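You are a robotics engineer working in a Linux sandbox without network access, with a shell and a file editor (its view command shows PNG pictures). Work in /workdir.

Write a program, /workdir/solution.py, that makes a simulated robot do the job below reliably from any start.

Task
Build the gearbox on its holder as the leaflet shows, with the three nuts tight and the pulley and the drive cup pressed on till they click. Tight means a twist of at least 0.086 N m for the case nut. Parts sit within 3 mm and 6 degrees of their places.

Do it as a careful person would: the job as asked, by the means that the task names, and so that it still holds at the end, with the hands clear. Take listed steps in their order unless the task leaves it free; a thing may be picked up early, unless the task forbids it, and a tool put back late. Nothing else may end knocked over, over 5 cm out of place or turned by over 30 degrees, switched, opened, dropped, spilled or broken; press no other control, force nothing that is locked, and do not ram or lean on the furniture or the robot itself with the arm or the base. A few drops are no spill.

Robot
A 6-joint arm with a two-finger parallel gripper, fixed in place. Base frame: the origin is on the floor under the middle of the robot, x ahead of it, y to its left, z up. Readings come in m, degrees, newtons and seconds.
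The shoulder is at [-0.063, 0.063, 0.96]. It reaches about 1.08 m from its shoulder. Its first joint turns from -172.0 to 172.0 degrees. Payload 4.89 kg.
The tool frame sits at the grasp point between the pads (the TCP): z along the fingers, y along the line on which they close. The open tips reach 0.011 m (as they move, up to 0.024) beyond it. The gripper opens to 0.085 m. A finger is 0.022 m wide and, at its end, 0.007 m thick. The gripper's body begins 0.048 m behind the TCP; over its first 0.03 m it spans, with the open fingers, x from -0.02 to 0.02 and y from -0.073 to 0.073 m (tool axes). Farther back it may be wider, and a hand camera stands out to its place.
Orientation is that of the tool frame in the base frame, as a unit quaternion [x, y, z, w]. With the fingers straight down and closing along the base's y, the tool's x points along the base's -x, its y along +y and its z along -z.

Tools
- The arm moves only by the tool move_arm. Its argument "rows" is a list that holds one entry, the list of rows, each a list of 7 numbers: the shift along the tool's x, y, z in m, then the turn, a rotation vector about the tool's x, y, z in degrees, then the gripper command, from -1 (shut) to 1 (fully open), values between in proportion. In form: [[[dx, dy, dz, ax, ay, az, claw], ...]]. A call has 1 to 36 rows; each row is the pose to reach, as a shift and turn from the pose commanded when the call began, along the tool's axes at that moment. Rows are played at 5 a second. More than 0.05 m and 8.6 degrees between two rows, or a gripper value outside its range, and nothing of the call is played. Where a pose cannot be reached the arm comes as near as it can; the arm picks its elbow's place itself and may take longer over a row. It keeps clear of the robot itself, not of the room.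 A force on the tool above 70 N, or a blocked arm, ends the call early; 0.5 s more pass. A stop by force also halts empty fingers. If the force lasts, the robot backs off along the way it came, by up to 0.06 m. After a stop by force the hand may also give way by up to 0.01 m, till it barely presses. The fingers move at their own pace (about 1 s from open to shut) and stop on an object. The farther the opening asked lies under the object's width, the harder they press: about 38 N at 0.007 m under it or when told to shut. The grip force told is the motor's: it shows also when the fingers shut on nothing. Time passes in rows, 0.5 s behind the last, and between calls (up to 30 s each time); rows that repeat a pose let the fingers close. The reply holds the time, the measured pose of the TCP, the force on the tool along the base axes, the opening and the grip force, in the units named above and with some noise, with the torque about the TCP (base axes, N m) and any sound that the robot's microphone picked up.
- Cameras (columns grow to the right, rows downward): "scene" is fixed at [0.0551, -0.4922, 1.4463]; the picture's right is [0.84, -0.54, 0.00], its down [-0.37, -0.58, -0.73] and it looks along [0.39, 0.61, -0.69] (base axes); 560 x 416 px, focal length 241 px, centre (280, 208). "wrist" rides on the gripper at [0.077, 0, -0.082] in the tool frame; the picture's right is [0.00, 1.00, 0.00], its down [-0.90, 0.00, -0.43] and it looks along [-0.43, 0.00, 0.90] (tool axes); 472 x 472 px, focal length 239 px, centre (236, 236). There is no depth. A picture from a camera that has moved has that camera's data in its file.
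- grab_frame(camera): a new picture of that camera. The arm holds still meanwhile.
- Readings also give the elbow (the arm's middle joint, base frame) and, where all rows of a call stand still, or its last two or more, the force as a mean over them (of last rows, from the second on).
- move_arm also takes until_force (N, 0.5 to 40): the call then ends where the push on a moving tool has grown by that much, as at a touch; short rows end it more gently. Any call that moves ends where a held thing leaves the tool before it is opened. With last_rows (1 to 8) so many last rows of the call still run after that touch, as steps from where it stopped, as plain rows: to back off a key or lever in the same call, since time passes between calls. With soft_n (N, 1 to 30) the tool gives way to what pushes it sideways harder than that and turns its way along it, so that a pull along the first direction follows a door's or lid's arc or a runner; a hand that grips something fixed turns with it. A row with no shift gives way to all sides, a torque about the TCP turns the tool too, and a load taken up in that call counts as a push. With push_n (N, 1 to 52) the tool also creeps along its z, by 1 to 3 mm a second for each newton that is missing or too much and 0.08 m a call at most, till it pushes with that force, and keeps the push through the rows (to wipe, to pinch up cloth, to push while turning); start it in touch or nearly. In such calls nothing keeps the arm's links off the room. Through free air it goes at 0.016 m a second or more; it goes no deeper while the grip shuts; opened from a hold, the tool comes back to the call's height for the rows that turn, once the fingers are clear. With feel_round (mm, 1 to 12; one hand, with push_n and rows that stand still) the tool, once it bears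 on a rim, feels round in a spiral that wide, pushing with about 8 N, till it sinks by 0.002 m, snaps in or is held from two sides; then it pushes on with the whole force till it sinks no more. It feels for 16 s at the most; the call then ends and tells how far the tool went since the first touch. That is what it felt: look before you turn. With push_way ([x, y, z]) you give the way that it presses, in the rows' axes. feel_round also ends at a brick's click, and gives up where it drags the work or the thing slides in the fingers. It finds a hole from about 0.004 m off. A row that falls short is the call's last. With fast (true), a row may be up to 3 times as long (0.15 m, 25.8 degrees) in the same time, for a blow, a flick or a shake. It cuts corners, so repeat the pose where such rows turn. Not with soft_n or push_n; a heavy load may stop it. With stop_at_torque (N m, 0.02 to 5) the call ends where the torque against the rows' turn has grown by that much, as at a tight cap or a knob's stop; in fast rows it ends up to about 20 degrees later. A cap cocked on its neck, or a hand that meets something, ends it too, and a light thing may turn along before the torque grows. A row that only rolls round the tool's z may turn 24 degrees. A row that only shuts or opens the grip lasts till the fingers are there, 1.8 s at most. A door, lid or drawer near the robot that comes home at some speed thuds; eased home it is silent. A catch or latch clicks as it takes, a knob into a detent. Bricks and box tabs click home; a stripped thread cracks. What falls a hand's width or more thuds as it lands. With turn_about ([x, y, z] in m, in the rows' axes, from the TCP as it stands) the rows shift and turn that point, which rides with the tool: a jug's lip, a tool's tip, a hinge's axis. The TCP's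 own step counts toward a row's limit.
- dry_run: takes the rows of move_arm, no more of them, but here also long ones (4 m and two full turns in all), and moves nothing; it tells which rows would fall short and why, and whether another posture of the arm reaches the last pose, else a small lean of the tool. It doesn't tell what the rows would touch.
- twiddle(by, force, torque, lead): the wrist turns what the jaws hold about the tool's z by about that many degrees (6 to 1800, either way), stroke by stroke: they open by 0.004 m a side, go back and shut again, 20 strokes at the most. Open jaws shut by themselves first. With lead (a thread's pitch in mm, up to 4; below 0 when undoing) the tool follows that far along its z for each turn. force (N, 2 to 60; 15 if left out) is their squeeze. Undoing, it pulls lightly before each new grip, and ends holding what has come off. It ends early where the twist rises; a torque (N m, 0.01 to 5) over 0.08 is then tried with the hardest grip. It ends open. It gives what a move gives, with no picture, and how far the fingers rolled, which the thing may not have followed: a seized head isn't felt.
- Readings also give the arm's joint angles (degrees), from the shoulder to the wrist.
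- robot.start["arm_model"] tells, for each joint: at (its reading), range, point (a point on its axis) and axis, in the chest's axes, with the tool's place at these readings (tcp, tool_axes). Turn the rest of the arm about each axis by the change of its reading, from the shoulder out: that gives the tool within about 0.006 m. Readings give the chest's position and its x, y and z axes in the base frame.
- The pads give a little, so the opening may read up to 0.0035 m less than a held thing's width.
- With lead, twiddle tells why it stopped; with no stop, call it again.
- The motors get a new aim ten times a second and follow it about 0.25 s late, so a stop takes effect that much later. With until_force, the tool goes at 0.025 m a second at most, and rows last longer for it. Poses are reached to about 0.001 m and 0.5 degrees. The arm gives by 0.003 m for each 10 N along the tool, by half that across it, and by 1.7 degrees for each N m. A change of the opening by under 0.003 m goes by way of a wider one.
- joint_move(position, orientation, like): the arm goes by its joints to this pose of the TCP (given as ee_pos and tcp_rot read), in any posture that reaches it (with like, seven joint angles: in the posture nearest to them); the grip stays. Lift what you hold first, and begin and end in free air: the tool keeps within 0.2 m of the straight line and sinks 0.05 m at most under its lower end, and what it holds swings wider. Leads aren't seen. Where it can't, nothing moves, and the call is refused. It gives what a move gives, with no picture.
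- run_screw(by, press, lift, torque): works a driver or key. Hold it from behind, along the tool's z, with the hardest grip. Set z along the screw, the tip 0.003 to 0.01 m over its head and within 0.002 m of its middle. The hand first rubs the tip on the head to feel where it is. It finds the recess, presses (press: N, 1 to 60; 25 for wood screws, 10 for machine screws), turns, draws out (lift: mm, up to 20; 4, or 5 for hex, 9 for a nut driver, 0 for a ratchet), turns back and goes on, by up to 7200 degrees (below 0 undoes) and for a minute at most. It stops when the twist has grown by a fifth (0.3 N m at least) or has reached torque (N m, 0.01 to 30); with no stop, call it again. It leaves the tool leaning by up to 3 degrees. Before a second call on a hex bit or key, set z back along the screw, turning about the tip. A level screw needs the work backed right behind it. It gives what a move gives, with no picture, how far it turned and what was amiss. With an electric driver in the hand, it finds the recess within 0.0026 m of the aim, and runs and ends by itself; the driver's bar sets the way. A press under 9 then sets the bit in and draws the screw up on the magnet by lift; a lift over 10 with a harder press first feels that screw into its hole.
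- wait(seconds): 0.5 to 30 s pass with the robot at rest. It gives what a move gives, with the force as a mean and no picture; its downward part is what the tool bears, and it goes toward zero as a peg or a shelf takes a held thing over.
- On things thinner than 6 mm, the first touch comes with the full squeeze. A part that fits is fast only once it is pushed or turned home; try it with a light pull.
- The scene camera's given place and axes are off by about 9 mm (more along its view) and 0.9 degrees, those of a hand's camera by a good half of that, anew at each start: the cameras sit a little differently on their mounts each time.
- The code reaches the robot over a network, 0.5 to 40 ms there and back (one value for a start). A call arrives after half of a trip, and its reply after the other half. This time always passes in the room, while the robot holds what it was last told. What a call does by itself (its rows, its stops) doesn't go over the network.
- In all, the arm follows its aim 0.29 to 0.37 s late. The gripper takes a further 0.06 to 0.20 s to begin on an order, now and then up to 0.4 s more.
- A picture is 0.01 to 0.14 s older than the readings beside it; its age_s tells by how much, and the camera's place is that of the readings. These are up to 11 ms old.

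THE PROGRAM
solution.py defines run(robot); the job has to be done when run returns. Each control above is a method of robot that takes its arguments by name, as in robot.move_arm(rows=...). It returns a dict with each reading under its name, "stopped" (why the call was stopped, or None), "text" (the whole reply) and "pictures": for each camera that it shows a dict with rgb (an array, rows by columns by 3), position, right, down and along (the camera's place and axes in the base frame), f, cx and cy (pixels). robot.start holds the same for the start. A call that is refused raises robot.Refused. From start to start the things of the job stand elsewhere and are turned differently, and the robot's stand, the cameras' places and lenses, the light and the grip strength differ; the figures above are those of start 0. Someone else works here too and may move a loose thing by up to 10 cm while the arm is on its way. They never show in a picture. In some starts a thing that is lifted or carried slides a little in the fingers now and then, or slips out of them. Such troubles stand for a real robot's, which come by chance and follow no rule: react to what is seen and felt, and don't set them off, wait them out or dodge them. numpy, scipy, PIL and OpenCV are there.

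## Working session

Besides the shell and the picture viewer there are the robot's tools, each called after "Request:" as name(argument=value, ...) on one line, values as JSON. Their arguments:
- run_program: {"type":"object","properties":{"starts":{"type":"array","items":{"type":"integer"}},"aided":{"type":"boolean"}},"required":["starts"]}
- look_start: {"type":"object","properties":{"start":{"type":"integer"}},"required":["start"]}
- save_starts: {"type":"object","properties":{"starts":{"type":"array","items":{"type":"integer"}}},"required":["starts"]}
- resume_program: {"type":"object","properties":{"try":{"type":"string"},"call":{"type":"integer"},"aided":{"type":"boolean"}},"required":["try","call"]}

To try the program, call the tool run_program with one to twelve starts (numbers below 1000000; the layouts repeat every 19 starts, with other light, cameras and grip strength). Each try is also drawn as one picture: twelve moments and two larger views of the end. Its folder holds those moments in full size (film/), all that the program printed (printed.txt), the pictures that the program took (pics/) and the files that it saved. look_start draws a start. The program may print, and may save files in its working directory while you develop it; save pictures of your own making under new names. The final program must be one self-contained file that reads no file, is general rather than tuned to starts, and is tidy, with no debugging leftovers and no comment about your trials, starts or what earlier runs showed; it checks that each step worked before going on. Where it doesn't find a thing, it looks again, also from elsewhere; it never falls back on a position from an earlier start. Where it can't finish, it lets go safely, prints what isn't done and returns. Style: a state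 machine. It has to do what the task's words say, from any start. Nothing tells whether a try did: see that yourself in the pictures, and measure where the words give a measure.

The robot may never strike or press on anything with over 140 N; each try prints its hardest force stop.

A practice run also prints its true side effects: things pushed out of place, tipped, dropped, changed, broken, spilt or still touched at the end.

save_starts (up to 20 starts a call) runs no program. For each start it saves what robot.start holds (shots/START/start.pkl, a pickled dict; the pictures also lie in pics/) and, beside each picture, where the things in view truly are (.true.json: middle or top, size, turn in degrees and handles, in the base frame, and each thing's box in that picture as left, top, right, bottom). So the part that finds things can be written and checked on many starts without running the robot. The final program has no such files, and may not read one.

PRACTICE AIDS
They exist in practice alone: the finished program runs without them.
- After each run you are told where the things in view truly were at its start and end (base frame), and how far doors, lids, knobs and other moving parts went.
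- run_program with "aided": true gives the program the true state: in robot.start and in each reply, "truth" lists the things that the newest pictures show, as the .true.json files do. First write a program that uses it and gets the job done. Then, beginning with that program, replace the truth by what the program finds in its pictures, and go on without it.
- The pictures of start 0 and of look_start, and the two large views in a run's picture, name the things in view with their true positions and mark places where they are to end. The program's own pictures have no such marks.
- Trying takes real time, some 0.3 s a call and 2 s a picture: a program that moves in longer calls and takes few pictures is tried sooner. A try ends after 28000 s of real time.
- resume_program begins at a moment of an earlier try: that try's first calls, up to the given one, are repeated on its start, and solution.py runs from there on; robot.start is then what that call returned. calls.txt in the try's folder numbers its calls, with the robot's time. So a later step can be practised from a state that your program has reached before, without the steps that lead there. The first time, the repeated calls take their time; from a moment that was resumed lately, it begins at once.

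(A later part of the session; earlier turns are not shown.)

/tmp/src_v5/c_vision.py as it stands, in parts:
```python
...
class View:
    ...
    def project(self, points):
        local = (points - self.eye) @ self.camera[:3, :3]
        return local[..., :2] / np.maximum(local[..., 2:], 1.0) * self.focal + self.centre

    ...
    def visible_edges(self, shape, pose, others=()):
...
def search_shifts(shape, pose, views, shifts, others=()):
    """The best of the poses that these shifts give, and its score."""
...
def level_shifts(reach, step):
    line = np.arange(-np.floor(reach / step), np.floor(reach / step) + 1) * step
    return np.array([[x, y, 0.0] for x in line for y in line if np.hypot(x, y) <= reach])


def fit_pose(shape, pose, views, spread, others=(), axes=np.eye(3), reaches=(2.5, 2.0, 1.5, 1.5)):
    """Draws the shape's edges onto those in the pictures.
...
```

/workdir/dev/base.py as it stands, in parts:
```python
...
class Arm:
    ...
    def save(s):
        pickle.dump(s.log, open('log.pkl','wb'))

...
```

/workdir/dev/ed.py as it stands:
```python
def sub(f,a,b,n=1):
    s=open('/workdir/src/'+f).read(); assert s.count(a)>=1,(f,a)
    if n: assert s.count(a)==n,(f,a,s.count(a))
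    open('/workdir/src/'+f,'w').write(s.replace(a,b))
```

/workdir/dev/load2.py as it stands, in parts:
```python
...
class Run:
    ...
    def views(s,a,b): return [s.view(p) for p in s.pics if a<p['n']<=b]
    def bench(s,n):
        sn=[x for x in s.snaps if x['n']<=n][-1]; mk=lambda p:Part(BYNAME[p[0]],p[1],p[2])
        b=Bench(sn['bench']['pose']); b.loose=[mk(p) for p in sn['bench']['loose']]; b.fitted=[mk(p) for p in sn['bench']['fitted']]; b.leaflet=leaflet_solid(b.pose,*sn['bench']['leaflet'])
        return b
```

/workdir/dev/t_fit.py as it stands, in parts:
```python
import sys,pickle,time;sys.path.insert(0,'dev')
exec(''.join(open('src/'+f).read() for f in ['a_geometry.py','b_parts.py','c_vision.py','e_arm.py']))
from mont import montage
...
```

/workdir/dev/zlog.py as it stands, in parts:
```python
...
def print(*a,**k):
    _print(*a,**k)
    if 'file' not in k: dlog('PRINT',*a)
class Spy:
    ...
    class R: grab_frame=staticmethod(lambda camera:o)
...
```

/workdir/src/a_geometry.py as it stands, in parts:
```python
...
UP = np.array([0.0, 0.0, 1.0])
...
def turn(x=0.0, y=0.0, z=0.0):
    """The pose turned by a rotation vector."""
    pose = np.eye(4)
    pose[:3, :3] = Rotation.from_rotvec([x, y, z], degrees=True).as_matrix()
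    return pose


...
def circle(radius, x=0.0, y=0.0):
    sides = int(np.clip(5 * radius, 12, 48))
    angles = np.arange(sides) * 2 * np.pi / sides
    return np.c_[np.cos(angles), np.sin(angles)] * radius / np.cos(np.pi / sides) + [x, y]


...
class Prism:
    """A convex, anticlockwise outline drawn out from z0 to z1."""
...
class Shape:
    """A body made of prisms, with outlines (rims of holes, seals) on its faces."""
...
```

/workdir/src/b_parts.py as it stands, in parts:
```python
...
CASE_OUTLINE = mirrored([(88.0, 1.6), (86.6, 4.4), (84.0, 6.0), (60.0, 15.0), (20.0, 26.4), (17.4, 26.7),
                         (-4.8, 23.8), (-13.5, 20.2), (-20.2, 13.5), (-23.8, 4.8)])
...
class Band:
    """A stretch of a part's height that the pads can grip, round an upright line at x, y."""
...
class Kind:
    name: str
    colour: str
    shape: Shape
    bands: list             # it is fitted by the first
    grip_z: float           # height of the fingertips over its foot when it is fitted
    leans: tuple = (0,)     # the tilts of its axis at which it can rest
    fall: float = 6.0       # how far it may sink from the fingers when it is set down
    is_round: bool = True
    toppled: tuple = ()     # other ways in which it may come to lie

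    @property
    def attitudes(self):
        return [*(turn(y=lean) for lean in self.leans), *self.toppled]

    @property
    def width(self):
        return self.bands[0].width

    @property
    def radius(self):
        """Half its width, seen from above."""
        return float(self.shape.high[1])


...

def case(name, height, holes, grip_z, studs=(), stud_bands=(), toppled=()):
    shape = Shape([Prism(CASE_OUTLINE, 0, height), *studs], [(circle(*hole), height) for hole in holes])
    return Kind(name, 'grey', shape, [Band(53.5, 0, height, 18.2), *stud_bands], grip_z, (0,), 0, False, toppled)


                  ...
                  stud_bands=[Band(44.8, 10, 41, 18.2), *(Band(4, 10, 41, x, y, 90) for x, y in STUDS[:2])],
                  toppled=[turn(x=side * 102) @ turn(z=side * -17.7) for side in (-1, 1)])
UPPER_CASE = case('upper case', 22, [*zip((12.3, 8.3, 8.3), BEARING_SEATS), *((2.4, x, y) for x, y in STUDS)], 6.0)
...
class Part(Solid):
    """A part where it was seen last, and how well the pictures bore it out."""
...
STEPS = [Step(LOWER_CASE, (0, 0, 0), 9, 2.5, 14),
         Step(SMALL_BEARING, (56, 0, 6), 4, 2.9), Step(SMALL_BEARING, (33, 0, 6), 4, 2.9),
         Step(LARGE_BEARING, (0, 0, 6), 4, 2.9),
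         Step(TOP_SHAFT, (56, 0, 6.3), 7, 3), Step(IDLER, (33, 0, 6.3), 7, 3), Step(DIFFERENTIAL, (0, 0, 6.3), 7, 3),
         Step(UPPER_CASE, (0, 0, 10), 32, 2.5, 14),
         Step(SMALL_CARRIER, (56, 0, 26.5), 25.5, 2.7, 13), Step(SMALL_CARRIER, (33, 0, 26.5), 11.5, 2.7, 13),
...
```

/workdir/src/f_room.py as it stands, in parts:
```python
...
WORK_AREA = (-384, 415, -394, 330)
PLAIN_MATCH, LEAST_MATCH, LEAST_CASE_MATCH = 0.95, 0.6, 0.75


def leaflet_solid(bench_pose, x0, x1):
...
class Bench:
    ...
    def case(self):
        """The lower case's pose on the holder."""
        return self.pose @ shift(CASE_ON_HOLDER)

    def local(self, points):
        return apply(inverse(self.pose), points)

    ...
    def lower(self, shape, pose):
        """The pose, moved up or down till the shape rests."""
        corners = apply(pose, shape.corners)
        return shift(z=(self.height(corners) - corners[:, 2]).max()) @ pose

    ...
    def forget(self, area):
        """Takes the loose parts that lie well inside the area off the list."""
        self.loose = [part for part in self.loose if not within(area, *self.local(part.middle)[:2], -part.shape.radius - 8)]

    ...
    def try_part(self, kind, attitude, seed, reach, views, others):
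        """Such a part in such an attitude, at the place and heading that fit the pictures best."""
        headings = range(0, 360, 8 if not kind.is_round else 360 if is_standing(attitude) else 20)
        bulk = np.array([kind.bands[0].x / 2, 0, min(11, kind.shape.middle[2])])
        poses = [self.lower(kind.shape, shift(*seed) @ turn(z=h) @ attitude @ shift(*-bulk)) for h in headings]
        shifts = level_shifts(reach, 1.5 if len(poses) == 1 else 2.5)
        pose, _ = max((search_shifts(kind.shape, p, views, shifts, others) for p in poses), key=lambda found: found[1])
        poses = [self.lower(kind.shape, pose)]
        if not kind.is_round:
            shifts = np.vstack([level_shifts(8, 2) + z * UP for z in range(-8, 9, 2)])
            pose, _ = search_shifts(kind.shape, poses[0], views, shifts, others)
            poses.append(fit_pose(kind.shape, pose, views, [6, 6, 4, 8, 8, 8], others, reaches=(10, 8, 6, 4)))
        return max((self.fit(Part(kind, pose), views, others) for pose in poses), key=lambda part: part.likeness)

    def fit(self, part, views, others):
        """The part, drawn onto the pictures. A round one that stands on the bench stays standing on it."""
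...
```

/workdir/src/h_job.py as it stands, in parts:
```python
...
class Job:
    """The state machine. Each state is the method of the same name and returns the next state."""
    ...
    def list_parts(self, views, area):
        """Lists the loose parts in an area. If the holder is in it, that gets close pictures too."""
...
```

```bash
cd /workdir; cat src/g_hand.py
```

```text
# ---------------------------------------------------------------- the hand

WIDE_OPEN = 85.0
CARRYING_HEIGHT = 50.0      # of fingertips and held parts over the holder's top
SLIDE = 6.0                 # how much room is left under a carried part, in case it slides in the fingers
MOST_LEAN = 62.0            # of the tool, where it takes a part up or sets it down
# The pitches at which grips are sought, in this order, with the least length that the pads must cover.
PITCHES = (((0, 10, 20), 2.0), ((30, 45, 60), 1.2), ((75, 90, 105), 2.0), ((120, 135, 150), 2.0),
           ((0, 15, 30, 45, 90, 120, 135, 180), 0.5))


class Trouble(Exception):
    """Something did not go as planned; place is where to look again."""

    def __init__(self, what, place=None):
        super().__init__(what)
        self.place = place


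class Slip(Trouble):
    """The held part has left the fingers."""


def hand_solid(tool, gap):
    return Solid(hand_shape(round(gap)), tool)


def same_grip(tool, other):
    step = inverse(tool) @ other
    return np.linalg.norm(step[:3, 3]) < 1.5 and min(abs(step[1, 1]), step[2, 2]) > 0.996


def resting_lean(kind, pitch):
    """The most upright lean at which a part that is held at this pitch can be set down."""
    return next((lean for lean in kind.leans if abs(pitch) - lean < MOST_LEAN), kind.leans[-1])


def closings(part, band):
    """Headings of the lines on which the fingers can close on the band."""
    _, across, axis = (part.pose @ band.frame)[:3, :3].T
    first, step = (heading(axis) + 90, 15) if part.kind.is_round else (heading(across), 180)
    return [closing for closing in first + np.arange(0, 360, step) if abs(turn(z=closing)[:3, 0] @ axis) < 0.49]


@lru_cache(maxsize=None)
def fingertip_places(kind, band, pitch):
    """Where the fingertips can be, in the band's xz plane, best first; and how much of the band the pads cover."""
    axes = (turn(y=-pitch) @ TOOL_DOWN)[:3, :3]
    tips = np.array([[x, 0, z] for x in range(-22, 23) for z in np.arange(band.z0 - 16, band.z1 + 16)])

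    def inside_pads(points):
        x, _, z = np.moveaxis((points - tips[:, None]) @ axes, -1, 0)
        return np.minimum(0.6 * (11 - np.abs(x)), -z)

    cover = np.clip(inside_pads(np.arange(band.z0 + 0.25, band.z1, 0.5)[:, None] * UP) / 2, 0, 1).sum(1) / 2
    skin = apply(inverse(band.frame), kind.shape.skin)
    wider = skin[np.abs(skin[:, 1]) > band.width / 2 + 0.6]
    up = turn(y=-np.sign(pitch) * resting_lean(kind, pitch))[:3, 2]
    room = -inside_pads(wider).max(1, initial=-4)
    height = tips @ up - 11 * abs(axes[:, 0] @ up) - (skin @ up).min()
    off_middle = np.abs((0.5 * (band.z0 + band.z1) * UP - tips) @ axes[:, 0])
    order = np.argsort(0.1 * off_middle - np.minimum(cover, 12) - 0.5 * room - 0.35 * np.minimum(height, 4))
    order = order[((room > 1.5) & (height > 1.5 - kind.fall) & (cover > 0))[order]]
    return tips[order], cover[order]


@dataclass(eq=False)
class Grasp:
    """A way to grip a part. At pitch 0 the tool is in line with it and comes from its top."""
    band: Band
    closing: float          # heading of the line on which the fingers close
    pitch: float
    tips: np.ndarray        # where the middle of the fingertips lies in the band's frame
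    cover: float = None     # length of the band that the pads cover; None for the grip by which the part is fitted
    play: float = 14.0      # how much wider than the band the fingers come down
    blockers: tuple = ()

    @classmethod
    def for_fitting(cls, kind, closing):
        return cls(kind.bands[0], closing, 0, kind.grip_z * UP)

    def frame(self, part):
        """The band's frame, turned about its axis till y is the line on which the fingers close."""
        frame = part.pose @ self.band.frame
        line, (across, axis) = turn(z=self.closing)[:3, 0], frame[:3, 1:3].T
        across = unit(line - (line @ axis) * axis) if part.kind.is_round else across * np.copysign(1, across @ line)
        frame[:3, :3] = np.stack([np.cross(across, axis), across, axis], axis=1)
        return frame

    def tool(self, part):
        return (self.frame(part) @ shift(*self.tips) @ turn(y=-self.pitch) @ TOOL_DOWN
                @ shift(z=-tip_depth(self.band.width)))


class Hand(Arm):
    """Plans and makes the hand's moves among the things on the bench, and takes its pictures."""

    def __init__(self, robot):
        super().__init__(robot)
        self.bench = None
        self.kind = self.band = self.held = None    # the part in the fingers, its band, and its pose in the tool frame
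        self.strength = 38.0                        # N, of the hardest grip
        self.misses = []                            # tool poses at which a grip has failed
        picture = robot.start['pictures']['wrist']
        lens = np.multiply(picture['position'], 1000)
        self.mount = shift(*apply(inverse(View(picture, tool=self.pose).nominal), lens))
        self.lens = apply(inverse(self.pose), lens)

    def solids(self, tool, gap, slide=0.0):
        """The hand and what it holds, which may have slid down by so much."""
        if self.kind is None:
            return [hand_solid(tool, gap)]
        return [hand_solid(tool, self.band.width), Solid(self.kind.shape, shift(z=-slide) @ tool @ self.held)]

    def is_free(self, tool, gap, room):
        return self.reaches(tool) and self.bench.has_room(self.solids(tool, gap), room)

    def clearance(self, tool, gap):
        """How high the hand and what it holds are over the holder's top."""
        return min(solid.bottom for solid in self.solids(tool, gap)) - self.bench.top

    # Moving

    def call(self, poses, gaps, **options):
        try:
            ran = super().call(poses, gaps, **options)
        except self.robot.Refused as refusal:
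            raise Trouble(f'a move was refused: {refusal}') from refusal
        if self.kind and self.width < max(self.band.width - 6, 0.35 * self.band.width):
            name, self.kind = self.kind.name, None
            raise Slip(f'the {name} slipped out of the fingers', self.pose[:3, 3])
        return ran

    def move(self, pose, pace=20.0):
        """Goes straight to the pose."""
        if not self.glide(divide(straight(self.aim, pose), pace)):
            raise Trouble(f"a move fell short: {self.reading['stopped']}", self.pose[:3, 3])

    def route(self, goal, gap):
        """The way up, and the way across and down to the goal, at the least height that clears everything."""
        start = self.aim
        floor = min(pose[2, 3] - self.clearance(pose, gap) for pose in (start, goal)) + CARRYING_HEIGHT
        for z in floor + np.arange(0, 240, 12):
            up, over = (shift(z=max(0, z - pose[2, 3])) @ pose for pose in (start, goal))
            way = self.crossing(up, over)
            swept = [solid for pose in [up, *divide(way, 12)] for solid in self.solids(pose, gap, SLIDE)]
            if self.bench.has_room(self.solids(up, self.gap) + swept, 5):
                rise = divide(straight(start, up), 25) + [up] if up[2, 3] > start[2, 3] + 1 else []
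                sink = [over] + divide(straight(over, goal), 25) if over[2, 3] > goal[2, 3] + 1 else []
                return rise, divide(way, 25 if self.kind else 40) + sink
        raise Trouble('there is no free way for the hand')

    def travel(self, goal, gap=None):
        """Goes to the goal over everything. The fingers take their new opening once they are clear."""
        gap = self.gap if gap is None else gap
        for _ in range(3):
            rise, onward = self.route(goal, gap)
            if gap != self.gap:
                self.play(rise)
                rise, self.gap = [], gap
            if self.glide(rise + onward):
                return
        raise Trouble(f"a move fell short: {self.reading['stopped']}", self.pose[:3, 3])

    # Looking

    def look(self):
        picture = self.robot.grab_frame(camera='wrist')['pictures']['wrist']
        return View(picture, self.mount, self.pose, self.width)

    def look_at(self, target, distance, spin=0.0, pitch=0.0):
        """A picture of the target, from the free pose nearest to the one asked; None if there is none."""
        sight = shift(*-(self.lens + distance * turn(y=-10)[:3, 2]))
        for other_spin in (spin, 0):
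            for lean in sorted(range(-40, 50, 5), key=lambda lean: abs(lean - pitch)):
                tool = self.pointing(target, other_spin, lean) @ sight
                if self.reaches(tool, 15) and self.clearance(tool, WIDE_OPEN) > CARRYING_HEIGHT + 5 \
                        and self.is_free(tool, WIDE_OPEN, 18):
                    self.travel(tool, WIDE_OPEN)
                    return self.look()
        return self.look_at(target, distance + 50, spin, pitch) if distance < 330 else None

    def pictures(self, wishes):
        """The pictures that can be taken, for rows of look_at's arguments."""
        return [view for view in (self.look_at(*wish) for wish in wishes) if view]

    def look_from_above(self, tool, gap):
        """A picture from this tool pose, with the camera moved toward its axis where there is room."""
        poses = [tool @ shift(x, y) for x, y in ((-60, 0), (-30, 45), (-30, -45), (-30, 0))]
        self.travel(next((pose for pose in poses if self.is_free(pose, gap, 10)), tool), gap)
        return self.bench.study(self.look())

    # Gripping

    def grasps(self, part):
        """The ways to grip the part that the arm can manage, best first."""
        kind = part.kind
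        yield from self.ranked([[Grasp.for_fitting(kind, closing)] for closing in closings(part, kind.bands[0])], part)
        for pitches, least in PITCHES:
            yield from self.ranked([self.depths(part, band, closing, pitch, least)
                                    for band in kind.bands for closing in closings(part, band)
                                    for pitch in {*pitches, *np.negative(pitches)}], part)

    def depths(self, part, band, closing, pitch, least):
        """The best such grasp whose fingertips keep off the bench, and two that reach less deep."""
        grasp = Grasp(band, closing, pitch, 0 * UP)
        tool = grasp.tool(part)
        if angle_between(tool[:3, 2], -UP) > MOST_LEAN or not self.reaches(tool, -20):
            return
        tips, covers = fingertip_places(part.kind, band, pitch)
        centres = apply(grasp.frame(part), tips)
        rim = rectangle(-11, 11, -band.width / 2 - 9, band.width / 2 + 9)
        corners = centres[:, None] + rim @ tool[:3, :2].T
        usable = (covers > least) & ((corners[..., 2] - self.bench.height(corners)).min(1) > min(least, 1.3))
        reach = centres @ tool[:3, 2]
        for _ in range(3):
            if usable.any():
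                best = usable.argmax()
                yield Grasp(band, closing, pitch, tips[best], covers[best])
                usable &= reach < reach[best] - 1.5

    def ranked(self, families, part):
        """The first grasp of each family that can be done, the least costly first."""
        rated = []
        for family in families:
            costs = ((self.rate(grasp, part), grasp) for grasp in family)
            rated += islice((pair for pair in costs if pair[0] is not None), 1)
        return [grasp for _, grasp in sorted(rated, key=lambda pair: pair[0])]

    def rate(self, grasp, part):
        """Sets the grasp's play and blockers and gives its cost; None if it cannot be done."""
        tool, width = grasp.tool(part), grasp.band.width
        lean, stops = angle_between(tool[:3, 2], -UP), (tool, tool @ shift(z=-55), shift(z=CARRYING_HEIGHT + 20) @ tool)
        if lean > MOST_LEAN or not all(map(self.reaches, stops)) or any(same_grip(tool, old) for old in self.misses):
            return None
        for grasp.play in (14.0, 7.0):
            hands = [hand_solid(tool, width + play) for play in (grasp.play, 0)]
            room = min(map(self.bench.fixed_gap, hands))
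            gaps = {other: hands[0].gap_to(other) for other in self.bench.loose if other is not part}
            grasp.blockers = tuple(other for other, gap in gaps.items() if gap < 2)
            if room > 0.5 and not grasp.blockers:
                break
        if room < 0.5 or hands[0].gap_to(part) < 1:
            return None
        spare = min(self.bench.fixed_gap(hand_solid(tool @ shift(z=-back), width + grasp.play)) for back in (12, 55))
        if spare < 0.5:
            return None
        later_lean = abs(grasp.pitch) - resting_lean(part.kind, grasp.pitch)
        return ((lean ** 2 + later_lean ** 2) / 60 + 40 * abs(tool[2, 1]) + 0.03 * abs(self.attitude(tool)[2])
                - 3 * min(grasp.cover or 8, 8) - grasp.play - 5 * min(room, 2.5) - 2 * min(spare, 10, *gaps.values())
                + 100 * len(grasp.blockers))

    def pick(self, part, grasp):
        """From just over the part: goes down, grips it and lifts it off."""
        tool = grasp.tool(part)
        depth = (inverse(tool) @ self.pose)[2, 3]
        self.move(tool @ shift(z=depth), 10)
        self.settle(tool @ shift(z=depth), 0.5)
        if self.touch(self.aim @ shift(z=-depth), 6, 3) and (inverse(tool) @ self.pose)[2, 3] < -1.5:
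            self.misses.append(tool)
            self.move(tool @ shift(z=depth), 8)
            raise Trouble(f'the fingers met something beside the {part.kind.name}', part.middle)
        self.settle(tool, 0.5)
        self.grip(0)
        if not -4 < self.width - grasp.band.width < 2.5:
            self.grip(grasp.band.width + grasp.play)
            self.move(tool @ shift(z=depth), 8)
            raise Trouble(f'the fingers did not close on the {part.kind.name}', part.middle)
        self.bench.loose.remove(part)
        self.kind, self.band, self.strength = part.kind, grasp.band, self.reading['grasp_force']
        self.held = squared(inverse(self.pose) @ part.pose, grasp.band)
        self.move(shift(z=12) @ self.aim, 4)

    def look_at_held(self):
        """Corrects the held part's pose by a picture of it; it may have slid in the fingers."""
        views, tool, shape = [self.look()], self.pose, self.kind.shape
        spread, before = [0.35, 0.3, 1.5, 0.3, 0.3, 0.3 if self.kind.is_round else 3], tool @ self.held
        fits = [fit_pose(shape, shift(z=z) @ before, views, spread, axes=tool[:3, :3]) for z in range(-12, 1, 3)]
        best = max(fits, key=lambda pose: edge_score(shape, pose, views) - 0.004 * abs(pose - before)[2, 3])
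        self.held = inverse(tool) @ best

    def let_go(self):
        """Opens a little and draws back till the fingers are clear of the part."""
        part = Part(self.kind, self.pose @ self.held)
        self.kind = None
        self.grip(self.band.width + 5)
        inside = tip_depth(self.band.width) - apply(self.held, part.shape.corners)[:, 2].min()
        self.move(self.aim @ shift(z=-5), 2.5)
        self.move(self.aim @ shift(z=-inside - 3), 8)
        return part

    def feel(self, top, gap, force):
        """Brings the fingertips down on a top face, given as a tool pose; how much higher it is than that."""
        tool = top @ shift(z=-tip_depth(gap))
        over = shift(z=max(self.bench.top + CARRYING_HEIGHT - top[2, 3], 9)) @ tool
        self.travel(over, gap)
        if over[2, 3] < tool[2, 3] + 10 or not self.touch(shift(z=7) @ tool, force, 5):
            self.touch(shift(z=-5) @ tool, force)
        higher = self.pose[2, 3] - tool[2, 3]
        self.play([shift(z=z) @ self.aim for z in (3, 10)])
        return higher

    def resting_place(self, kind, band, held, lean, near):
        """A tool pose that sets such a part down in the open, at this lean; None if there is none."""
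        if abs(angle_between(held[:3, 2], -UP) - lean) > MOST_LEAN + 3:
            return None
        grid = [apply(self.bench.pose, [x, y, 0]) for x in range(-260, 261, 40)
                for y in (-230, -190, -150, -75, 0, 75, 140) if not within(HOLDER_AREA, x, y, 100 if lean else 30)]
        grid.sort(key=lambda point: distance_across(point, near) + 0.5 * distance_across(point, self.bench.pose[:3, 3]))
        for point in (point for point in grid if self.is_open(point, kind.shape.radius, 100 if lean else 20)):
            for tool in self.setting_down(kind, band, held, point, lean):
                hands = [hand_solid(tool @ shift(z=-back), band.width + 5) for back in (0, 35)]
                if self.reaches(tool, 25) and self.reaches(shift(z=80) @ tool, 25) and self.bench.has_room(hands, 0.8):
                    return tool
        return None

    def is_open(self, point, radius, spare):
        """Whether a part of this radius has level ground and room at a point, and the arm some reach to spare."""
        yard = Solid(turned_shape([(radius + 22, 2.5, 45)]), shift(*point[:2], self.bench.height(point)))
        above = self.pointing(point + 100 * UP)
        return (np.ptp(self.bench.height(point + trace(circle(radius + 4), 0)[0])) == 0
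                and self.reaches(above, spare) and self.bench.has_room([yard], 0)
                and self.bench.leaflet.gap_to(hand_solid(shift(z=-70) @ above, WIDE_OPEN)) > 10)

    def setting_down(self, kind, band, held, point, lean):
        """The tool poses that set the part down at a point; first those that lean across the arm's plane."""
        rest = turn(y=lean) @ turn(z=-heading(inverse(held)[:3, 2])) @ shift(*-kind.shape.middle)
        tools = []
        for angle in range(0, 360, 20):
            tool = self.bench.lower(kind.shape, shift(*point) @ turn(z=angle) @ rest) @ inverse(held)
            fall = max(0, 1 + (self.bench.lower(gripper_shape(round(band.width)), tool) - tool)[2, 3])
            tools += [shift(z=fall) @ tool] * int(fall < kind.fall + 2)
        best_spin = 90 if angle_between(held[:3, 2], -UP) > 25 else 0
        return sorted(tools, key=lambda tool: abs(abs(self.attitude(tool)[2]) - best_spin))


def squared(held, band):
    """The held pose once the pads have centred the part and turned its axis into their plane."""
    axis, pivot = held[:3, 2], apply(held, [band.x, band.y, band.z0])
    pivot += axis * np.clip((tip_depth(band.width) * UP - pivot) @ axis, 0, band.z1 - band.z0)
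    swing = unit(np.cross(axis, axis * [1, 0, 1])) * angle_between(axis, axis * [1, 0, 1])
    return shift(pivot[0], 0, pivot[2]) @ turn(*swing) @ shift(*-pivot) @ held
```

```bash
cd /workdir; cat src/h_job.py; cat dev/mk.py dev/ed.py dev/drops_case.py dev/t_stuck.py
```

```text
# ---------------------------------------------------------------- the job

MOST_TRIES = 14             # troubles and extra grips for one step
NUT_SWEEP = 42.0            # how far the fingers may turn either way round a nut
NUT_GRIP = 28.0             # N; at this grip the pads slip on a nut at about twice the twist that is asked
SEATED_TWIST, TIGHT_TWIST, MOST_TWIST = 0.06, 0.095, 0.3
# Distance, spin and pitch of the pictures that calibrate the hand camera.
HOLDER_VIEWS = ((170, -70, 0), (190, -145, -25), (180, -70, -30), (170, 0, 20), (170, 70, 0), (190, 145, -25), (190, 70, 20))
# Rows on the bench and spin of the hand, for the first survey and for the later ones.
SURVEYS = (((-230, -85, 60, 205), 0), ((-300, -160, -20, 130, 250), 30), ((-260, -120, 20, 170), -40),
           ((-200, -60, 90, 230), 70))


class State(Enum):
    FIND_BENCH = auto()
    SURVEY = auto()
    CHOOSE = auto()
    PICK = auto()
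    SET_ASIDE = auto()
    INSERT = auto()
    TIGHTEN = auto()
    PRESS = auto()
    CHECK = auto()
    LOOK_AROUND = auto()
    FINISH = auto()
    END = auto()


class Job:
    """The state machine. Each state is the method of the same name and returns the next state."""

    def __init__(self, robot):
        self.robot, self.hand = robot, Hand(robot)
        self.steps = list(STEPS)
        self.doubts = []
        self.tries = self.surveys = self.tightenings = 0
        self.part = self.grasp = self.spot = None
        self.aside = False          # whether the part that is gripped next is only to be set down elsewhere
        self.felt = False           # whether the step's place has just been felt
        self.felt_offset = 0.0      # of heights as the fingertips feel them from those that the camera sees

    @property
    def bench(self):
        return self.hand.bench

    @property
    def step(self):
        return self.steps[0]

    @property
    def seat(self):
        """Where the current step's part belongs."""
        return self.bench.case @ shift(*self.step.place)

    def run(self, state=State.FIND_BENCH):
        while state is not State.END:
            try:
                state = getattr(self, state.name.lower())()
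            except Trouble as trouble:
                state = self.recover(state, trouble)

    def recover(self, state, trouble):
        print(f'{state.name.lower()}: {trouble}')
        self.tries += 1
        if state is State.FINISH:
            return State.END
        if state is State.FIND_BENCH or self.tries > MOST_TRIES + 3:
            return State.FINISH
        if self.hand.kind:
            return State.SET_ASIDE
        if isinstance(trouble, Slip):
            back = self.spot - trouble.place
            self.spot = trouble.place + unit(back) * min(100, np.linalg.norm(back) / 2)
            over_seat = distance_across(trouble.place, self.seat[:3, 3]) < 25 and state is not State.SET_ASIDE
            return State.CHECK if over_seat else State.LOOK_AROUND
        self.spot = self.spot if trouble.place is None else trouble.place
        return State.SURVEY if self.spot is None else State.LOOK_AROUND

    # Finding things

    def find_bench(self):
        """Finds the holder, first in the scene picture, and calibrates the hand camera on it."""
        hand = self.hand
        scene = [View(self.robot.start['pictures']['scene'])]
        pose, _ = match_bench(scene, shift(z=USUAL_HOLDER_TOP), 1100, np.arange(0, 360, 4), 20)
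        pose, _ = match_bench(scene, pose, 50, np.arange(-4, 4.1), 8)
        for spin in (0, 60, -60):
            hand.bench = Bench(pose)
            pose, _ = match_bench(hand.pictures([(pose[:3, 3], 330, spin)]), pose, 48, np.arange(-4, 4.1), 4)
            hand.bench = Bench(pose)
            views = hand.pictures((pose[:3, 3], *attitude) for attitude in HOLDER_VIEWS)
            mount, pose = calibrate([(view, holder_rim) for view in views], hand.mount, pose, (28, 14, 6, 3), 0.02)
            sightings = [(view, marks) for view in views for marks in (scribed_line, mat_grid)]
            mount, pose = calibrate(sightings, mount, pose, (5, 3, 2, 1.5), 0.5)
            if share_in_place(views, pose, scribed_line) > 0.5 and share_in_place(views, pose, mat_grid) > 0.6:
                hand.mount, hand.bench = mount, Bench(pose)
                return State.SURVEY
        raise Trouble('the holder was not found')

    def survey(self):
        """Looks over the whole bench, each time from other places."""
        if self.surveys == len(SURVEYS):
            return State.FINISH
        rows, spin = SURVEYS[self.surveys]
        self.surveys += 1
        self.felt = False
        targets = [[x, y, -8] for k, y in enumerate(rows) for x in (-290, -95, 95, 290)[::(-1) ** k]]
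        views = self.hand.pictures((target, 230, spin) for target in apply(self.bench.pose, targets))
        self.bench.loose = []
        self.list_parts(views, WORK_AREA)
        return State.CHOOSE

    def look_around(self):
        """Looks afresh at what lies round a spot."""
        x, y, _ = self.bench.local(self.spot)
        targets = [[x + dx, y + dy, -8] for dx, dy in ((-60, -60), (60, -60), (0, 0), (60, 60), (-60, 60))]
        views = self.hand.pictures((target, 200) for target in apply(self.bench.pose, targets))
        area = x - 140, x + 140, y - 140, y + 140
        self.bench.forget(area)
        self.list_parts(views, (*np.clip(area[:2], *WORK_AREA[:2]), *np.clip(area[2:], *WORK_AREA[2:])))
        return State.CHOOSE

    def list_parts(self, views, area):
        """Lists the loose parts in an area. If the holder is in it, that gets close pictures too."""
        bench, has_holder = self.bench, within(area, 0, 0, 60)
        if has_holder:
            views += self.hand.pictures((bench.pose[:3, 3] + 10 * UP, 160, spin, 15) for spin in (-135, -45, 45, 135))
        for view in views:
            bench.study(view)
        if area is WORK_AREA:
            bench.find_leaflet(views)
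        bench.find_parts(views, area)
        if has_holder:
            bench.find_on_holder(views)

    # Moving parts

    def choose(self):
        """Settles what comes next: as a rule the step's part, else a search for it."""
        if not self.steps or self.tries > MOST_TRIES:
            return State.FINISH
        wanted = sorted((part for part in self.bench.loose if part.kind is self.step.kind), key=lambda p: -p.likeness)
        lost, placed = self.step.kind in self.bench.missing(), any(map(self.is_at_seat, wanted))
        if placed and self.tightenings or not self.felt and (placed or lost and self.tries):
            return State.CHECK
        if not wanted or lost and self.surveys < len(SURVEYS) - 1:
            return State.SURVEY
        self.plan_grip(wanted[0])
        return State.PICK

    def is_at_seat(self, part):
        return (part.kind is self.step.kind and part.lean < 12
                and distance_across(part.middle, apply(self.seat, part.shape.middle)) < 3)

    def plan_grip(self, wanted):
        """Settles what to grip next and how: the wanted part, or first one that is in the way."""
        queue = [part for part in self.blocking_the_seat() if part is not wanted] + [wanted]
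        for part in queue:
            blockers = []
            for grasp in self.hand.grasps(part):
                blockers += grasp.blockers
                self.aside = part is not wanted or bool(grasp.cover) or part.lean > 5 or self.bench.is_on_the_work(part)
                if not grasp.blockers and (not self.aside or self.can_set_down(part, grasp)):
                    self.part, self.grasp = part, grasp
                    return
            queue += [other for other in dict.fromkeys(blockers) if other not in queue]
        raise Trouble(f'there is no way to grip the {wanted.kind.name}', wanted.middle)

    def can_set_down(self, part, grasp):
        held, lean = inverse(grasp.tool(part)) @ part.pose, resting_lean(part.kind, grasp.pitch)
        return self.hand.resting_place(part.kind, grasp.band, held, lean, part.middle) is not None

    def blocking_the_seat(self):
        """The loose parts that the step's part or the hand would meet at its place."""
        step, fitted = self.step, Part(self.step.kind, self.seat)
        tool = Grasp.for_fitting(step.kind, heading(self.seat[:3, 0]) + step.closing).tool(fitted)
        solids = fitted, hand_solid(tool, step.kind.width + 5)
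        return [part for part in self.bench.loose if min(solid.gap_to(part) for solid in solids) < 3
                or within(HOLDER_AREA, *self.bench.local(part.middle)[:2])]

    def pick(self):
        """Takes two close pictures of the part, and grips it if they show it where it was."""
        hand, part, grasp = self.hand, self.part, self.grasp
        self.spot, tool = part.middle, grasp.tool(part)
        depth = 8 + tip_depth(grasp.band.width) - apply(inverse(tool) @ part.pose, part.shape.corners)[:, 2].min()
        views = [hand.look_from_above(tool @ shift(z=-max(depth, 55)), grasp.band.width + grasp.play)]
        self.confirm(views)
        hand.move(grasp.tool(part) @ shift(z=-max(depth, 55)))
        hand.move(grasp.tool(part) @ shift(z=-depth))
        views.append(self.bench.study(hand.look()))
        self.confirm(views)
        stands = is_standing(part.pose, 5)
        if part.kind is DRIVE_CUP and stands and not grasp.pitch and shows_bore(views[-1], part) != (part.lean > 90):
            part.pose = part.pose @ shift(*2 * part.shape.middle) @ turn(x=180)
            self.tries += 1
            return State.CHOOSE
        hand.pick(part, grasp)
        self.felt = False
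        return State.SET_ASIDE if self.aside else State.INSERT

    def confirm(self, views):
        seen = self.bench.refit(self.part, views)
        if seen.likeness < 0.6 * self.part.likeness:
            raise Trouble(f'the {seen.kind.name} is not where it was', self.part.middle)
        self.part.pose = seen.pose

    def set_aside(self):
        """Sets the held part down in the open, from where it can be gripped straight."""
        hand = self.hand
        self.tries += 1
        hand.travel(shift(z=max(0, CARRYING_HEIGHT - hand.clearance(hand.aim, 0))) @ hand.aim)
        hand.look_at_held()
        tools = (hand.resting_place(hand.kind, hand.band, hand.held, lean, self.spot) for lean in hand.kind.leans)
        tool = next((tool for tool in tools if tool is not None), None)
        if tool is None:
            raise Trouble(f'there is no room to set the {hand.kind.name} down')
        hand.travel(shift(z=12) @ tool)
        hand.touch(shift(z=-18) @ hand.aim, 3)
        part = hand.let_go()
        self.bench.loose.append(Part(part.kind, self.bench.lower(part.shape, part.pose)))
        if not self.aside:
            self.spot = self.seat[:3, 3]
        return State.CHOOSE if self.aside and part.kind is self.step.kind else State.LOOK_AROUND

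    def tool_at(self, pose, held):
        """The tool pose that takes the held thing to this pose, with the fingers as the step has them."""
        across = heading(inverse(held)[:3, 1])
        tools = [pose @ turn(z=self.step.closing + half - across) @ inverse(held) for half in (0, 180)]
        now, *spins = (self.hand.attitude(tool)[2] for tool in (self.hand.aim, *tools))
        return tools[np.argmin(np.abs(spins) + 0.2 * np.abs(np.subtract(spins, now)))]

    def tool_at_seat(self):
        held = self.hand.held
        return self.tool_at(self.seat, held) if self.step.kind.is_round else self.seat @ inverse(held)

    def insert(self):
        """Lowers the held part into its place, feeling round where it bears on a rim."""
        hand, step = self.hand, self.step
        hand.travel(shift(z=step.entry + 12) @ self.tool_at_seat())
        for _ in range(2):
            hand.look_at_held()
            tool = self.tool_at_seat()
            hand.move(shift(z=step.entry + 3) @ tool, 6)
            hand.settle(shift(z=step.entry + 3) @ tool)
            hand.touch(shift(z=-step.entry - 7) @ hand.aim, 5)
            if hand.pose[2, 3] > tool[2, 3] + step.slack:
                hand.play([hand.aim] * 3, push_n=10, feel_round=2.5)
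            if hand.pose[2, 3] < tool[2, 3] + step.slack:
                if step.kind is NUT:
                    return State.TIGHTEN
                if step.kind in PRESSED_ON:
                    return State.PRESS
                hand.let_go()
                return State.CHECK
            hand.move(shift(z=tool[2, 3] + step.entry + 12 - hand.pose[2, 3]) @ hand.aim, 4)
        raise Trouble(f'the {step.kind.name} does not go in')

    def press(self):
        """Pushes the held part on till it clicks."""
        for force in (10, 20, 30):
            if 'snap' in self.hand.reading['text']:
                break
            self.hand.touch(shift(z=-12) @ self.hand.aim, force)
        self.hand.let_go()
        return State.CHECK

    def tighten(self):
        """Runs the nut down with quick strokes, till a slow one meets more twist than is asked."""
        hand, opened = self.hand, NUT.width + 5
        axis = self.tool_at(self.seat, shift(z=tip_depth(NUT.width) + 8.7) @ TOOL_DOWN)
        self.tightenings += 1
        if hand.kind:
            hand.kind = None
            hand.play([hand.aim @ turn(z=NUT_SWEEP * share) for share in (0.5, 1)])
            hand.grip(opened)
        else:
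            hand.travel(shift(z=18) @ axis, opened)
        hand.touch(axis, 6, 3)
        hand.settle(axis)
        axis, grip, tight = hand.aim, NUT_GRIP, False
        for _ in range(12):
            if self.strokes(axis, grip, 4, 21, SEATED_TWIST):
                tight = self.strokes(axis, grip, 1, 4, TIGHT_TWIST)
                if tight:
                    break
                grip *= 1.15
        self.strokes(axis, grip, 1, 21, MOST_TWIST)
        hand.grip(opened)
        hand.move(shift(z=14) @ hand.aim, 8)
        self.doubts = [step for step in self.doubts if step is not self.step] + [self.step] * (not tight)
        return State.CHECK

    def strokes(self, axis, grip, count, pace, twist):
        """Turns the nut by so many strokes, at pace degrees a row; true if that much twist stopped them."""
        hand, opened = self.hand, NUT.width + 5
        shut = NUT.width - 7 * grip / hand.strength if hand.strength > grip + 4 else 0.0

        def sweep(start, end, step, gap):
            angles = np.linspace(start, end, 1 + int(np.ceil(abs(end - start) / step)))
            return [(axis @ turn(z=angle), gap) for angle in angles]

        now = heading((inverse(axis) @ hand.aim)[:3, 0])
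        forward, back = sweep(-NUT_SWEEP, NUT_SWEEP, pace, shut), sweep(NUT_SWEEP, -NUT_SWEEP, 21, opened)
        hand.call(*zip((hand.aim, opened), *sweep(now, -NUT_SWEEP, 21, opened), forward[0]))
        hand.call(*zip(*forward[1:], *(back + forward) * (count - 1)), stop_at_torque=twist)
        return 'torque grew' in str(hand.reading['stopped'])

    def check(self):
        """Presses on the part with the fingertips, and feels whether its top is as low as it should be."""
        step, bench = self.step, self.bench
        top = self.tool_at(bench.case @ shift(*step.top), TOOL_DOWN)
        error = self.hand.feel(top, step.straddle, 15 if step.kind in PRESSED_ON else 4) - self.felt_offset
        tolerance, self.felt = 1.6 if bench.fitted else 2.0, True
        unfinished = error > tolerance or not self.tightenings or step in self.doubts
        if step.kind is NUT and -tolerance < error < 6.5 and unfinished and self.tightenings < 3:
            return State.TIGHTEN
        if abs(error) > tolerance or step.kind is LOWER_CASE and not self.sees_case_in_place():
            raise Trouble(f'the {step.kind.name} does not sit in its place', self.seat[:3, 3])
        if not bench.fitted:
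            self.felt_offset = error
        bench.loose = [part for part in bench.loose if not self.is_at_seat(part)]
        bench.fitted.append(Part(step.kind, self.seat))
        self.steps.pop(0)
        self.tries, self.surveys, self.tightenings, self.felt = 0, 1, 0, False
        return State.CHOOSE

    def sees_case_in_place(self):
        """The lower case feels just as low when it lies askew beside the dowels."""
        views = self.hand.pictures([(self.bench.pose[:3, 3] + 10 * UP, 160, 0, 15)])
        return edge_score(LOWER_CASE.shape, self.seat, views) > 0.36

    def finish(self):
        """Tells what is left, sets down what the hand holds, and takes the hand clear of the work."""
        hand = self.hand
        left = [f'Not shown to be tight: {step}' for step in self.doubts] + [f'Not done: {step}' for step in self.steps]
        print('\n'.join(left) or 'The gearbox is built.')
        if hand.kind:
            hand.touch(shift(z=-hand.clearance(hand.aim, 0) - 12) @ hand.aim, 3, 3)
            hand.let_go()
        hand.travel(hand.pointing(apply(self.bench.pose, [0, -120, 200])), WIDE_OPEN)
        return State.END


def run(robot):
    Job(robot).run()
"""mk.py [--stop 'expr'] [--resume RUN CALL] [--final] [--extra file]"""
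import sys,glob,pickle,base64
a=sys.argv[1:]
src=''.join(open(f).read() for f in sorted(glob.glob('/workdir/src/[a-y]_*.py')))
if '--final' not in a:
    src+='\nimport pickle,base64\nSTOP=RESUME=None\n'
    if '--stop' in a: src+=f"STOP=lambda job,state,nxt: {a[a.index('--stop')+1]}\n"
    if '--resume' in a:
        i=a.index('--resume'); D=pickle.load(open(f'/workdir/runs/{a[i+1]}/dev.pkl','rb'))
        snap=[s for s in D['snaps'] if s['n']==int(a[i+2])][0]
        R=dict(snap=snap,start={k:D['start'][k] for k in('arm_model','chest position')})
        src+=f"RESUME=pickle.loads(base64.b64decode({base64.b64encode(pickle.dumps(R))!r}))\n"; print('resume',snap['state'])
    src+=open('/workdir/dev/zlog.py').read()
    if '--extra' in a: src+=open(a[a.index('--extra')+1]).read()
compile(src,'solution.py','exec'); open('/workdir/solution.py','w').write(src)
def sub(f,a,b,n=1):
    s=open('/workdir/src/'+f).read(); assert s.count(a)>=1,(f,a)
    if n: assert s.count(a)==n,(f,a,s.count(a))
    open('/workdir/src/'+f,'w').write(s.replace(a,b))

# ---- dev: forced drops of the cases near the holder
_init=Job.__init__
def init(self,robot):
    _init(self,robot)
    DEV['rng']=np.random.default_rng(int(np.sum(robot.start['pictures']['scene']['rgb'])) if 'scene' in robot.start['pictures'] else 0)
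    self.steps=self.steps[:8]
    DEV['drops']={} if RESUME else {LOWER_CASE:2,UPPER_CASE:2}
Job.__init__=init
_travel=Hand.travel
def travel(self,goal,gap=None):
    job=DEV['job']
    if self.kind and DEV['state']=='insert' and DEV['drops'].get(self.kind):
        DEV['drops'][self.kind]-=1; rise,onward=self.route(goal,self.gap); poses=rise+onward
        far=[distance_across(p[:3,3],goal[:3,3]) for p in poses]
        ks=[k for k,f in enumerate(far) if 3<f<(110 if DEV['drops'][self.kind] else 60) and k>=len(rise)-1] or [len(poses)-1]
        k=ks[DEV['rng'].integers(len(ks))]; poses+=[poses[-1]]*8; k=max(0,k-1)
        dlog(f"    DROP {self.kind.name} row {k}/{len(poses)-8} at {self.bench.local(apply(poses[k]@self.held,self.kind.shape.middle))}")
        first=max(0,k-20); self.play(poses[:first]); w=self.band.width+10
        rows=poses[first:k+3]; rows+=rows[-1:]*4; self.call(rows,[0]*(k-first)+[w]*3+[0]*4); self.grip(0); dlog('    still held')
    return _travel(self,goal,gap)
Hand.travel=travel
MOST_TRIES=9
exec(open('/workdir/dev/load2.py').read())
class Fake:
    def __init__(s,R):
        st=dict(R.D['start']); p=R.pics[0]; st['pictures']={'wrist':dict(p['pic'],rgb=np.zeros((472,472,3),np.uint8))}; s.start=st; s.Refused=Exception
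for a in sys.argv[1:]:
    name,_,n=a.partition(':'); R=Run(name); L=[(a,c) for a,c in zip(R.snaps,R.snaps[1:]) if a['state']=='LOOK_AROUND' and (not n or a['n']==int(n))][-1]
    job=Job(Fake(R)); b=job.hand.bench=R.bench(L[0]['n']); V=R.views(L[0]['n'],L[1]['n']); job.steps=[STEPS[i] for i in L[0]['steps']]; job.hand.aim=L[0]['aim']
    x,y,_=b.local(L[0]['plain']['spot']); area=(x-140,x+140,y-140,y+140); t0=time.time()
    job.hand.pictures=lambda w:[]
    b.forget(area); job.list_parts(V,area); t1=time.time()
    W=[p for p in b.loose if p.kind is job.step.kind]
    print(name,L[0]['n'],[(p.kind.name,b.local(p.middle).round(),round(p.lean),round(p.likeness,2)) for p in W],len(b.loose),[k.name for k in b.missing()],f'{t1-t0:.0f}s')
    if W:
        try:
            job.plan_grip(W[0]); g=job.grasp; print('   ',job.part.kind.name,g.band,g.pitch,g.tips,g.cover,f'lean {angle_between(g.tool(job.part)[:3,2],-UP):.0f}',job.aside,f'{time.time()-t1:.0f}s')
        except Trouble as e: print('   ',e)
```

```bash
cd /workdir; cp -r src /tmp/src_v6; cat > /tmp/e1.py <<'EOF'
exec(open('/workdir/dev/ed.py').read())
sub('f_room.py','''        pose, _ = max((search_shifts(kind.shape, p, views, shifts, others) for p in poses), key=lambda found: found[1])
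        poses = [self.lower(kind.shape, pose)]
        if not kind.is_round:
            shifts = np.vstack([level_shifts(8, 2) + z * UP for z in range(-8, 9, 2)])
            pose, _ = search_shifts(kind.shape, poses[0], views, shifts, others)
            poses.append(fit_pose(kind.shape, pose, views, [6, 6, 4, 8, 8, 8], others, reaches=(10, 8, 6, 4)))
        return max((self.fit(Part(kind, pose), views, others) for pose in poses), key=lambda part: part.likeness)
''','''        found = sorted((search_shifts(kind.shape, pose, views, shifts, others) for pose in poses), key=lambda f: -f[1])
        poses = [self.lower(kind.shape, pose) for pose, _ in found[:3]]
        parts = [self.fit(Part(kind, poses[0]), views, others)]
        if not kind.is_round and parts[0].likeness < PLAIN_MATCH:
            drawn = [fit_pose(kind.shape, pose, views, [6, 6, 4, 8, 8, 8], others, reaches=FAR_REACHES) for pose in poses]
            parts += [self.fit(Part(kind, pose), views, others) for pose in drawn]
        return max(parts, key=lambda part: part.likeness)
''')
sub('f_room.py','''PLAIN_MATCH, LEAST_MATCH, LEAST_CASE_MATCH = 0.95, 0.6, 0.75
''','''PLAIN_MATCH, LEAST_MATCH, LEAST_CASE_MATCH = 0.95, 0.6, 0.75
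FAR_REACHES = (16, 12, 12, 8, 8, 6, 4)      # pixels, for the fit of a case that may be propped up on something
''')
sub('b_parts.py','''    leans: tuple = (0,)     # the tilts of its axis at which it can rest
''','''    leans: tuple = (0,)     # the tilts of its axis at which it can be set down
''')
sub('b_parts.py','''    toppled: tuple = ()     # other ways in which it may come to lie
''','''    toppled: tuple = ()     # the ways in which a case may come to lie, other than flat
''')
sub('b_parts.py','''        return [*(turn(y=lean) for lean in self.leans), *self.toppled]
''','''        return [turn(y=lean) for lean in self.leans] if self.is_round else [turn(), *self.toppled]
''')
sub('b_parts.py','''def case(name, height, holes, grip_z, studs=(), stud_bands=(), toppled=()):
    shape = Shape([Prism(CASE_OUTLINE, 0, height), *studs], [(circle(*hole), height) for hole in holes])
    return Kind(name, 'grey', shape, [Band(53.5, 0, height, 18.2), *stud_bands], grip_z, (0,), 0, False, toppled)
''','''def case(name, height, holes, grip_z, studs=(), stud_bands=(), leans=(0,), toppled=()):
    shape = Shape([Prism(CASE_OUTLINE, 0, height), *studs], [(circle(*hole), height) for hole in holes])
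    return Kind(name, 'grey', shape, [Band(53.5, 0, height, 18.2), *stud_bands], grip_z, leans, 0, False, toppled)
''')
sub('b_parts.py','''                  toppled=[turn(x=side''','''                  leans=(0, 45), toppled=[turn(x=side''')
EOF
python /tmp/e1.py && python dev/mk.py --final && cat dev/load2.py | head -40; time python dev/t_stuck.py 024_start152 024_start159 024_start164 024_start165 024_start167 022_start113:123
```

```text
exec(open('/workdir/dev/lib.py').read())
from PIL import Image
import resource
BYNAME={k.name:k for k in KINDS}
def rss(): return resource.getrusage(resource.RUSAGE_SELF).ru_maxrss/1024
class Run:
    def __init__(s,name):
        s.dir=f'/workdir/runs/{name}'; s.D=pickle.load(open(s.dir+'/dev.pkl','rb')); s.snaps=s.D['snaps']; s.pics=s.D['pics']
        s.mount=s.snaps[-1]['mount']; s.files=sorted(glob.glob(s.dir+'/pics/*_wrist.png'),key=lambda f:int(f.split('/')[-1].split('_')[0])); assert len(s.files)==len(s.pics)+1,(len(s.files),len(s.pics))
    def view(s,p):
        f=s.files[p['k']+1]
        return View(dict(p['pic'],rgb=np.array(Image.open(f).convert('RGB'))),s.mount,p['tool'],p['gap'])
    def views(s,a,b): return [s.view(p) for p in s.pics if a<p['n']<=b]
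    def bench(s,n):
        sn=[x for x in s.snaps if x['n']<=n][-1]; mk=lambda p:Part(BYNAME[p[0]],p[1],p[2])
        b=Bench(sn['bench']['pose']); b.loose=[mk(p) for p in sn['bench']['loose']]; b.fitted=[mk(p) for p in sn['bench']['fitted']]; b.leaflet=leaflet_solid(b.pose,*sn['bench']['leaflet'])
        return b
024_start152 275 [('lower case', array([-98.,  46.,  17.]), 99, np.float64(1.09))] 16 [] 31s
    lower case Band(width=4, z0=10, z1=41, x=18.2, y=-20.4, turned=90) 75 [ 2  0 28] 13.801683268156452 lean 24 True 2s
024_start159 286 [('lower case', array([-44.,  59.,  16.]), 114, np.float64(1.03))] 16 [] 55s
    lower case Band(width=4, z0=10, z1=41, x=18.2, y=-20.4, turned=90) 105 [ 8  0 32] 19.323473644830436 lean 19 True 0s
024_start164 225 [('lower case', array([-65., -79.,  12.]), 1, np.float64(1.1))] 16 ['top shaft'] 43s
    lower case Band(width=4, z0=10, z1=41, x=18.2, y=20.4, turned=90) 0 [ 0  0 15] 25.0 lean 1 True 3s
024_start165 396 [('lower case', array([ 38., -69.,  15.]), 99, np.float64(1.03))] 17 [] 40s
    lower case Band(width=4, z0=10, z1=41, x=18.2, y=20.4, turned=90) -60 [-2  0 27] 13.39333580064184 lean 39 True 0s
024_start167 249 [('lower case', array([ -4., -68.,  12.]), 1, np.float64(1.06))] 15 ['upper case'] 61s
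    lower case Band(width=44.8, z0=10, z1=41, x=18.2, y=0.0, turned=0.0) 0 [ 0  0 28] 12.0 lean 1 True 1s
022_start113 123 [('lower case', array([ 5.,  5., 24.]), 8, np.float64(0.91))] 16 [] 107s
    idler gear Band(width=26.4, z0=6.5, z1=16.5, x=0.0, y=0.0, turned=0.0) 105 [ 4.   0.  12.5] 10.0 lean 13 True 2s
real	5m46.679s
user	5m44.963s
sys	0m2.117s
```

```bash
cd /workdir; cat > dev/t_stuck2.py <<'EOF'
exec(open('/workdir/dev/load2.py').read())
class Fake:
    def __init__(s,R):
        st=dict(R.D['start']); p=R.pics[0]; st['pictures']={'wrist':dict(p['pic'],rgb=np.zeros((472,472,3),np.uint8))}; s.start=st; s.Refused=Exception
for a in sys.argv[1:]:
    name,_,n=a.partition(':'); R=Run(name); L=[(a,c) for a,c in zip(R.snaps,R.snaps[1:]) if a['state']=='LOOK_AROUND' and (not n or a['n']==int(n))][-1]
    job=Job(Fake(R)); b=job.hand.bench=R.bench(L[0]['n']); V=R.views(L[0]['n'],L[1]['n']); job.steps=[STEPS[i] for i in L[0]['steps']]; job.hand.aim=L[0]['aim']
    x,y,_=b.local(L[0]['plain']['spot']); area=(x-140,x+140,y-140,y+140); t0=time.time()
    job.hand.pictures=lambda w:[]
    old=list(b.loose)
    b.forget(area); kept=list(b.loose); job.list_parts(V,area); t1=time.time()
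    f=lambda p:print('   ',p.kind.name,b.local(p.middle).round(),round(p.lean),round(float(p.likeness),2))
    print(name,np.round(area),'forgot'); [f(p) for p in old if p not in kept]
    print('found'); [f(p) for p in b.loose if p not in kept]
    ims=[]
    for v in V[:9]:
        im=v.image.copy()
        for p in b.loose:
            pts,_=v.visible_edges(p.shape,p.pose)
            for q in v.project(pts).round().astype(int):
                if 0<=q[0]<472 and 0<=q[1]<472: im[q[1],q[0]]=(255,255,0) if p in kept else (255,0,0)
        ims.append(im)
    ims+=[np.zeros_like(ims[0])]*(9-len(ims))
    Image.fromarray(np.vstack([np.hstack(ims[3*k:3*k+3]) for k in range(3)])).save(f'/tmp/stuck_{name}.png')
EOF
(python dev/t_stuck2.py 024_start164 024_start167 > /tmp/a.txt &) ; python dev/t_stuck2.py 024_start165; sleep 70; cat /tmp/a.txt
```

```text
024_start165 [-166.  114. -140.  140.] forgot
    small bearing [-72. -75.  -5.] 0 1.13
    top shaft [13. 61. 14.] 0 0.91
    large carrier [90. 85. -2.] 0 1.19
    case nut [-35.  92.  -1.] 0 1.21
found
    lower case [ 38. -69.  15.] 99 1.03
    small bearing [-72. -75.  -5.] 0 1.18
    top shaft [13. 61. 14.] 0 0.98
    large carrier [89. 84. -2.] 0 1.18
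    case nut [-35.  91.  -1.] 0 1.2
024_start164 [-205.   75. -219.   61.] forgot
    belt pulley [ -39. -182.   -4.] 0 1.1
    small bearing [  55. -180.   -7.] 0 1.06
    lower case [-65. -79.  12.] 1 1.11
    case nut [-176.  -25.   -1.] 0 1.21
found
    belt pulley [ -39. -182.   -4.] 0 1.1
    small bearing [  55. -180.   -7.] 0 1.03
    lower case [-65. -79.  12.] 1 1.1
    case nut [-176.  -26.   -1.] 0 1.19
024_start167 [-144.  136. -208.   72.] forgot
    lower case [ -4. -68.  12.] 1 1.07
    small carrier [-117.   39.   -2.] 0 1.14
found
    lower case [ -4. -68.  12.] 1 1.06
    small carrier [-117.   39.   -2.] 0 1.15
```

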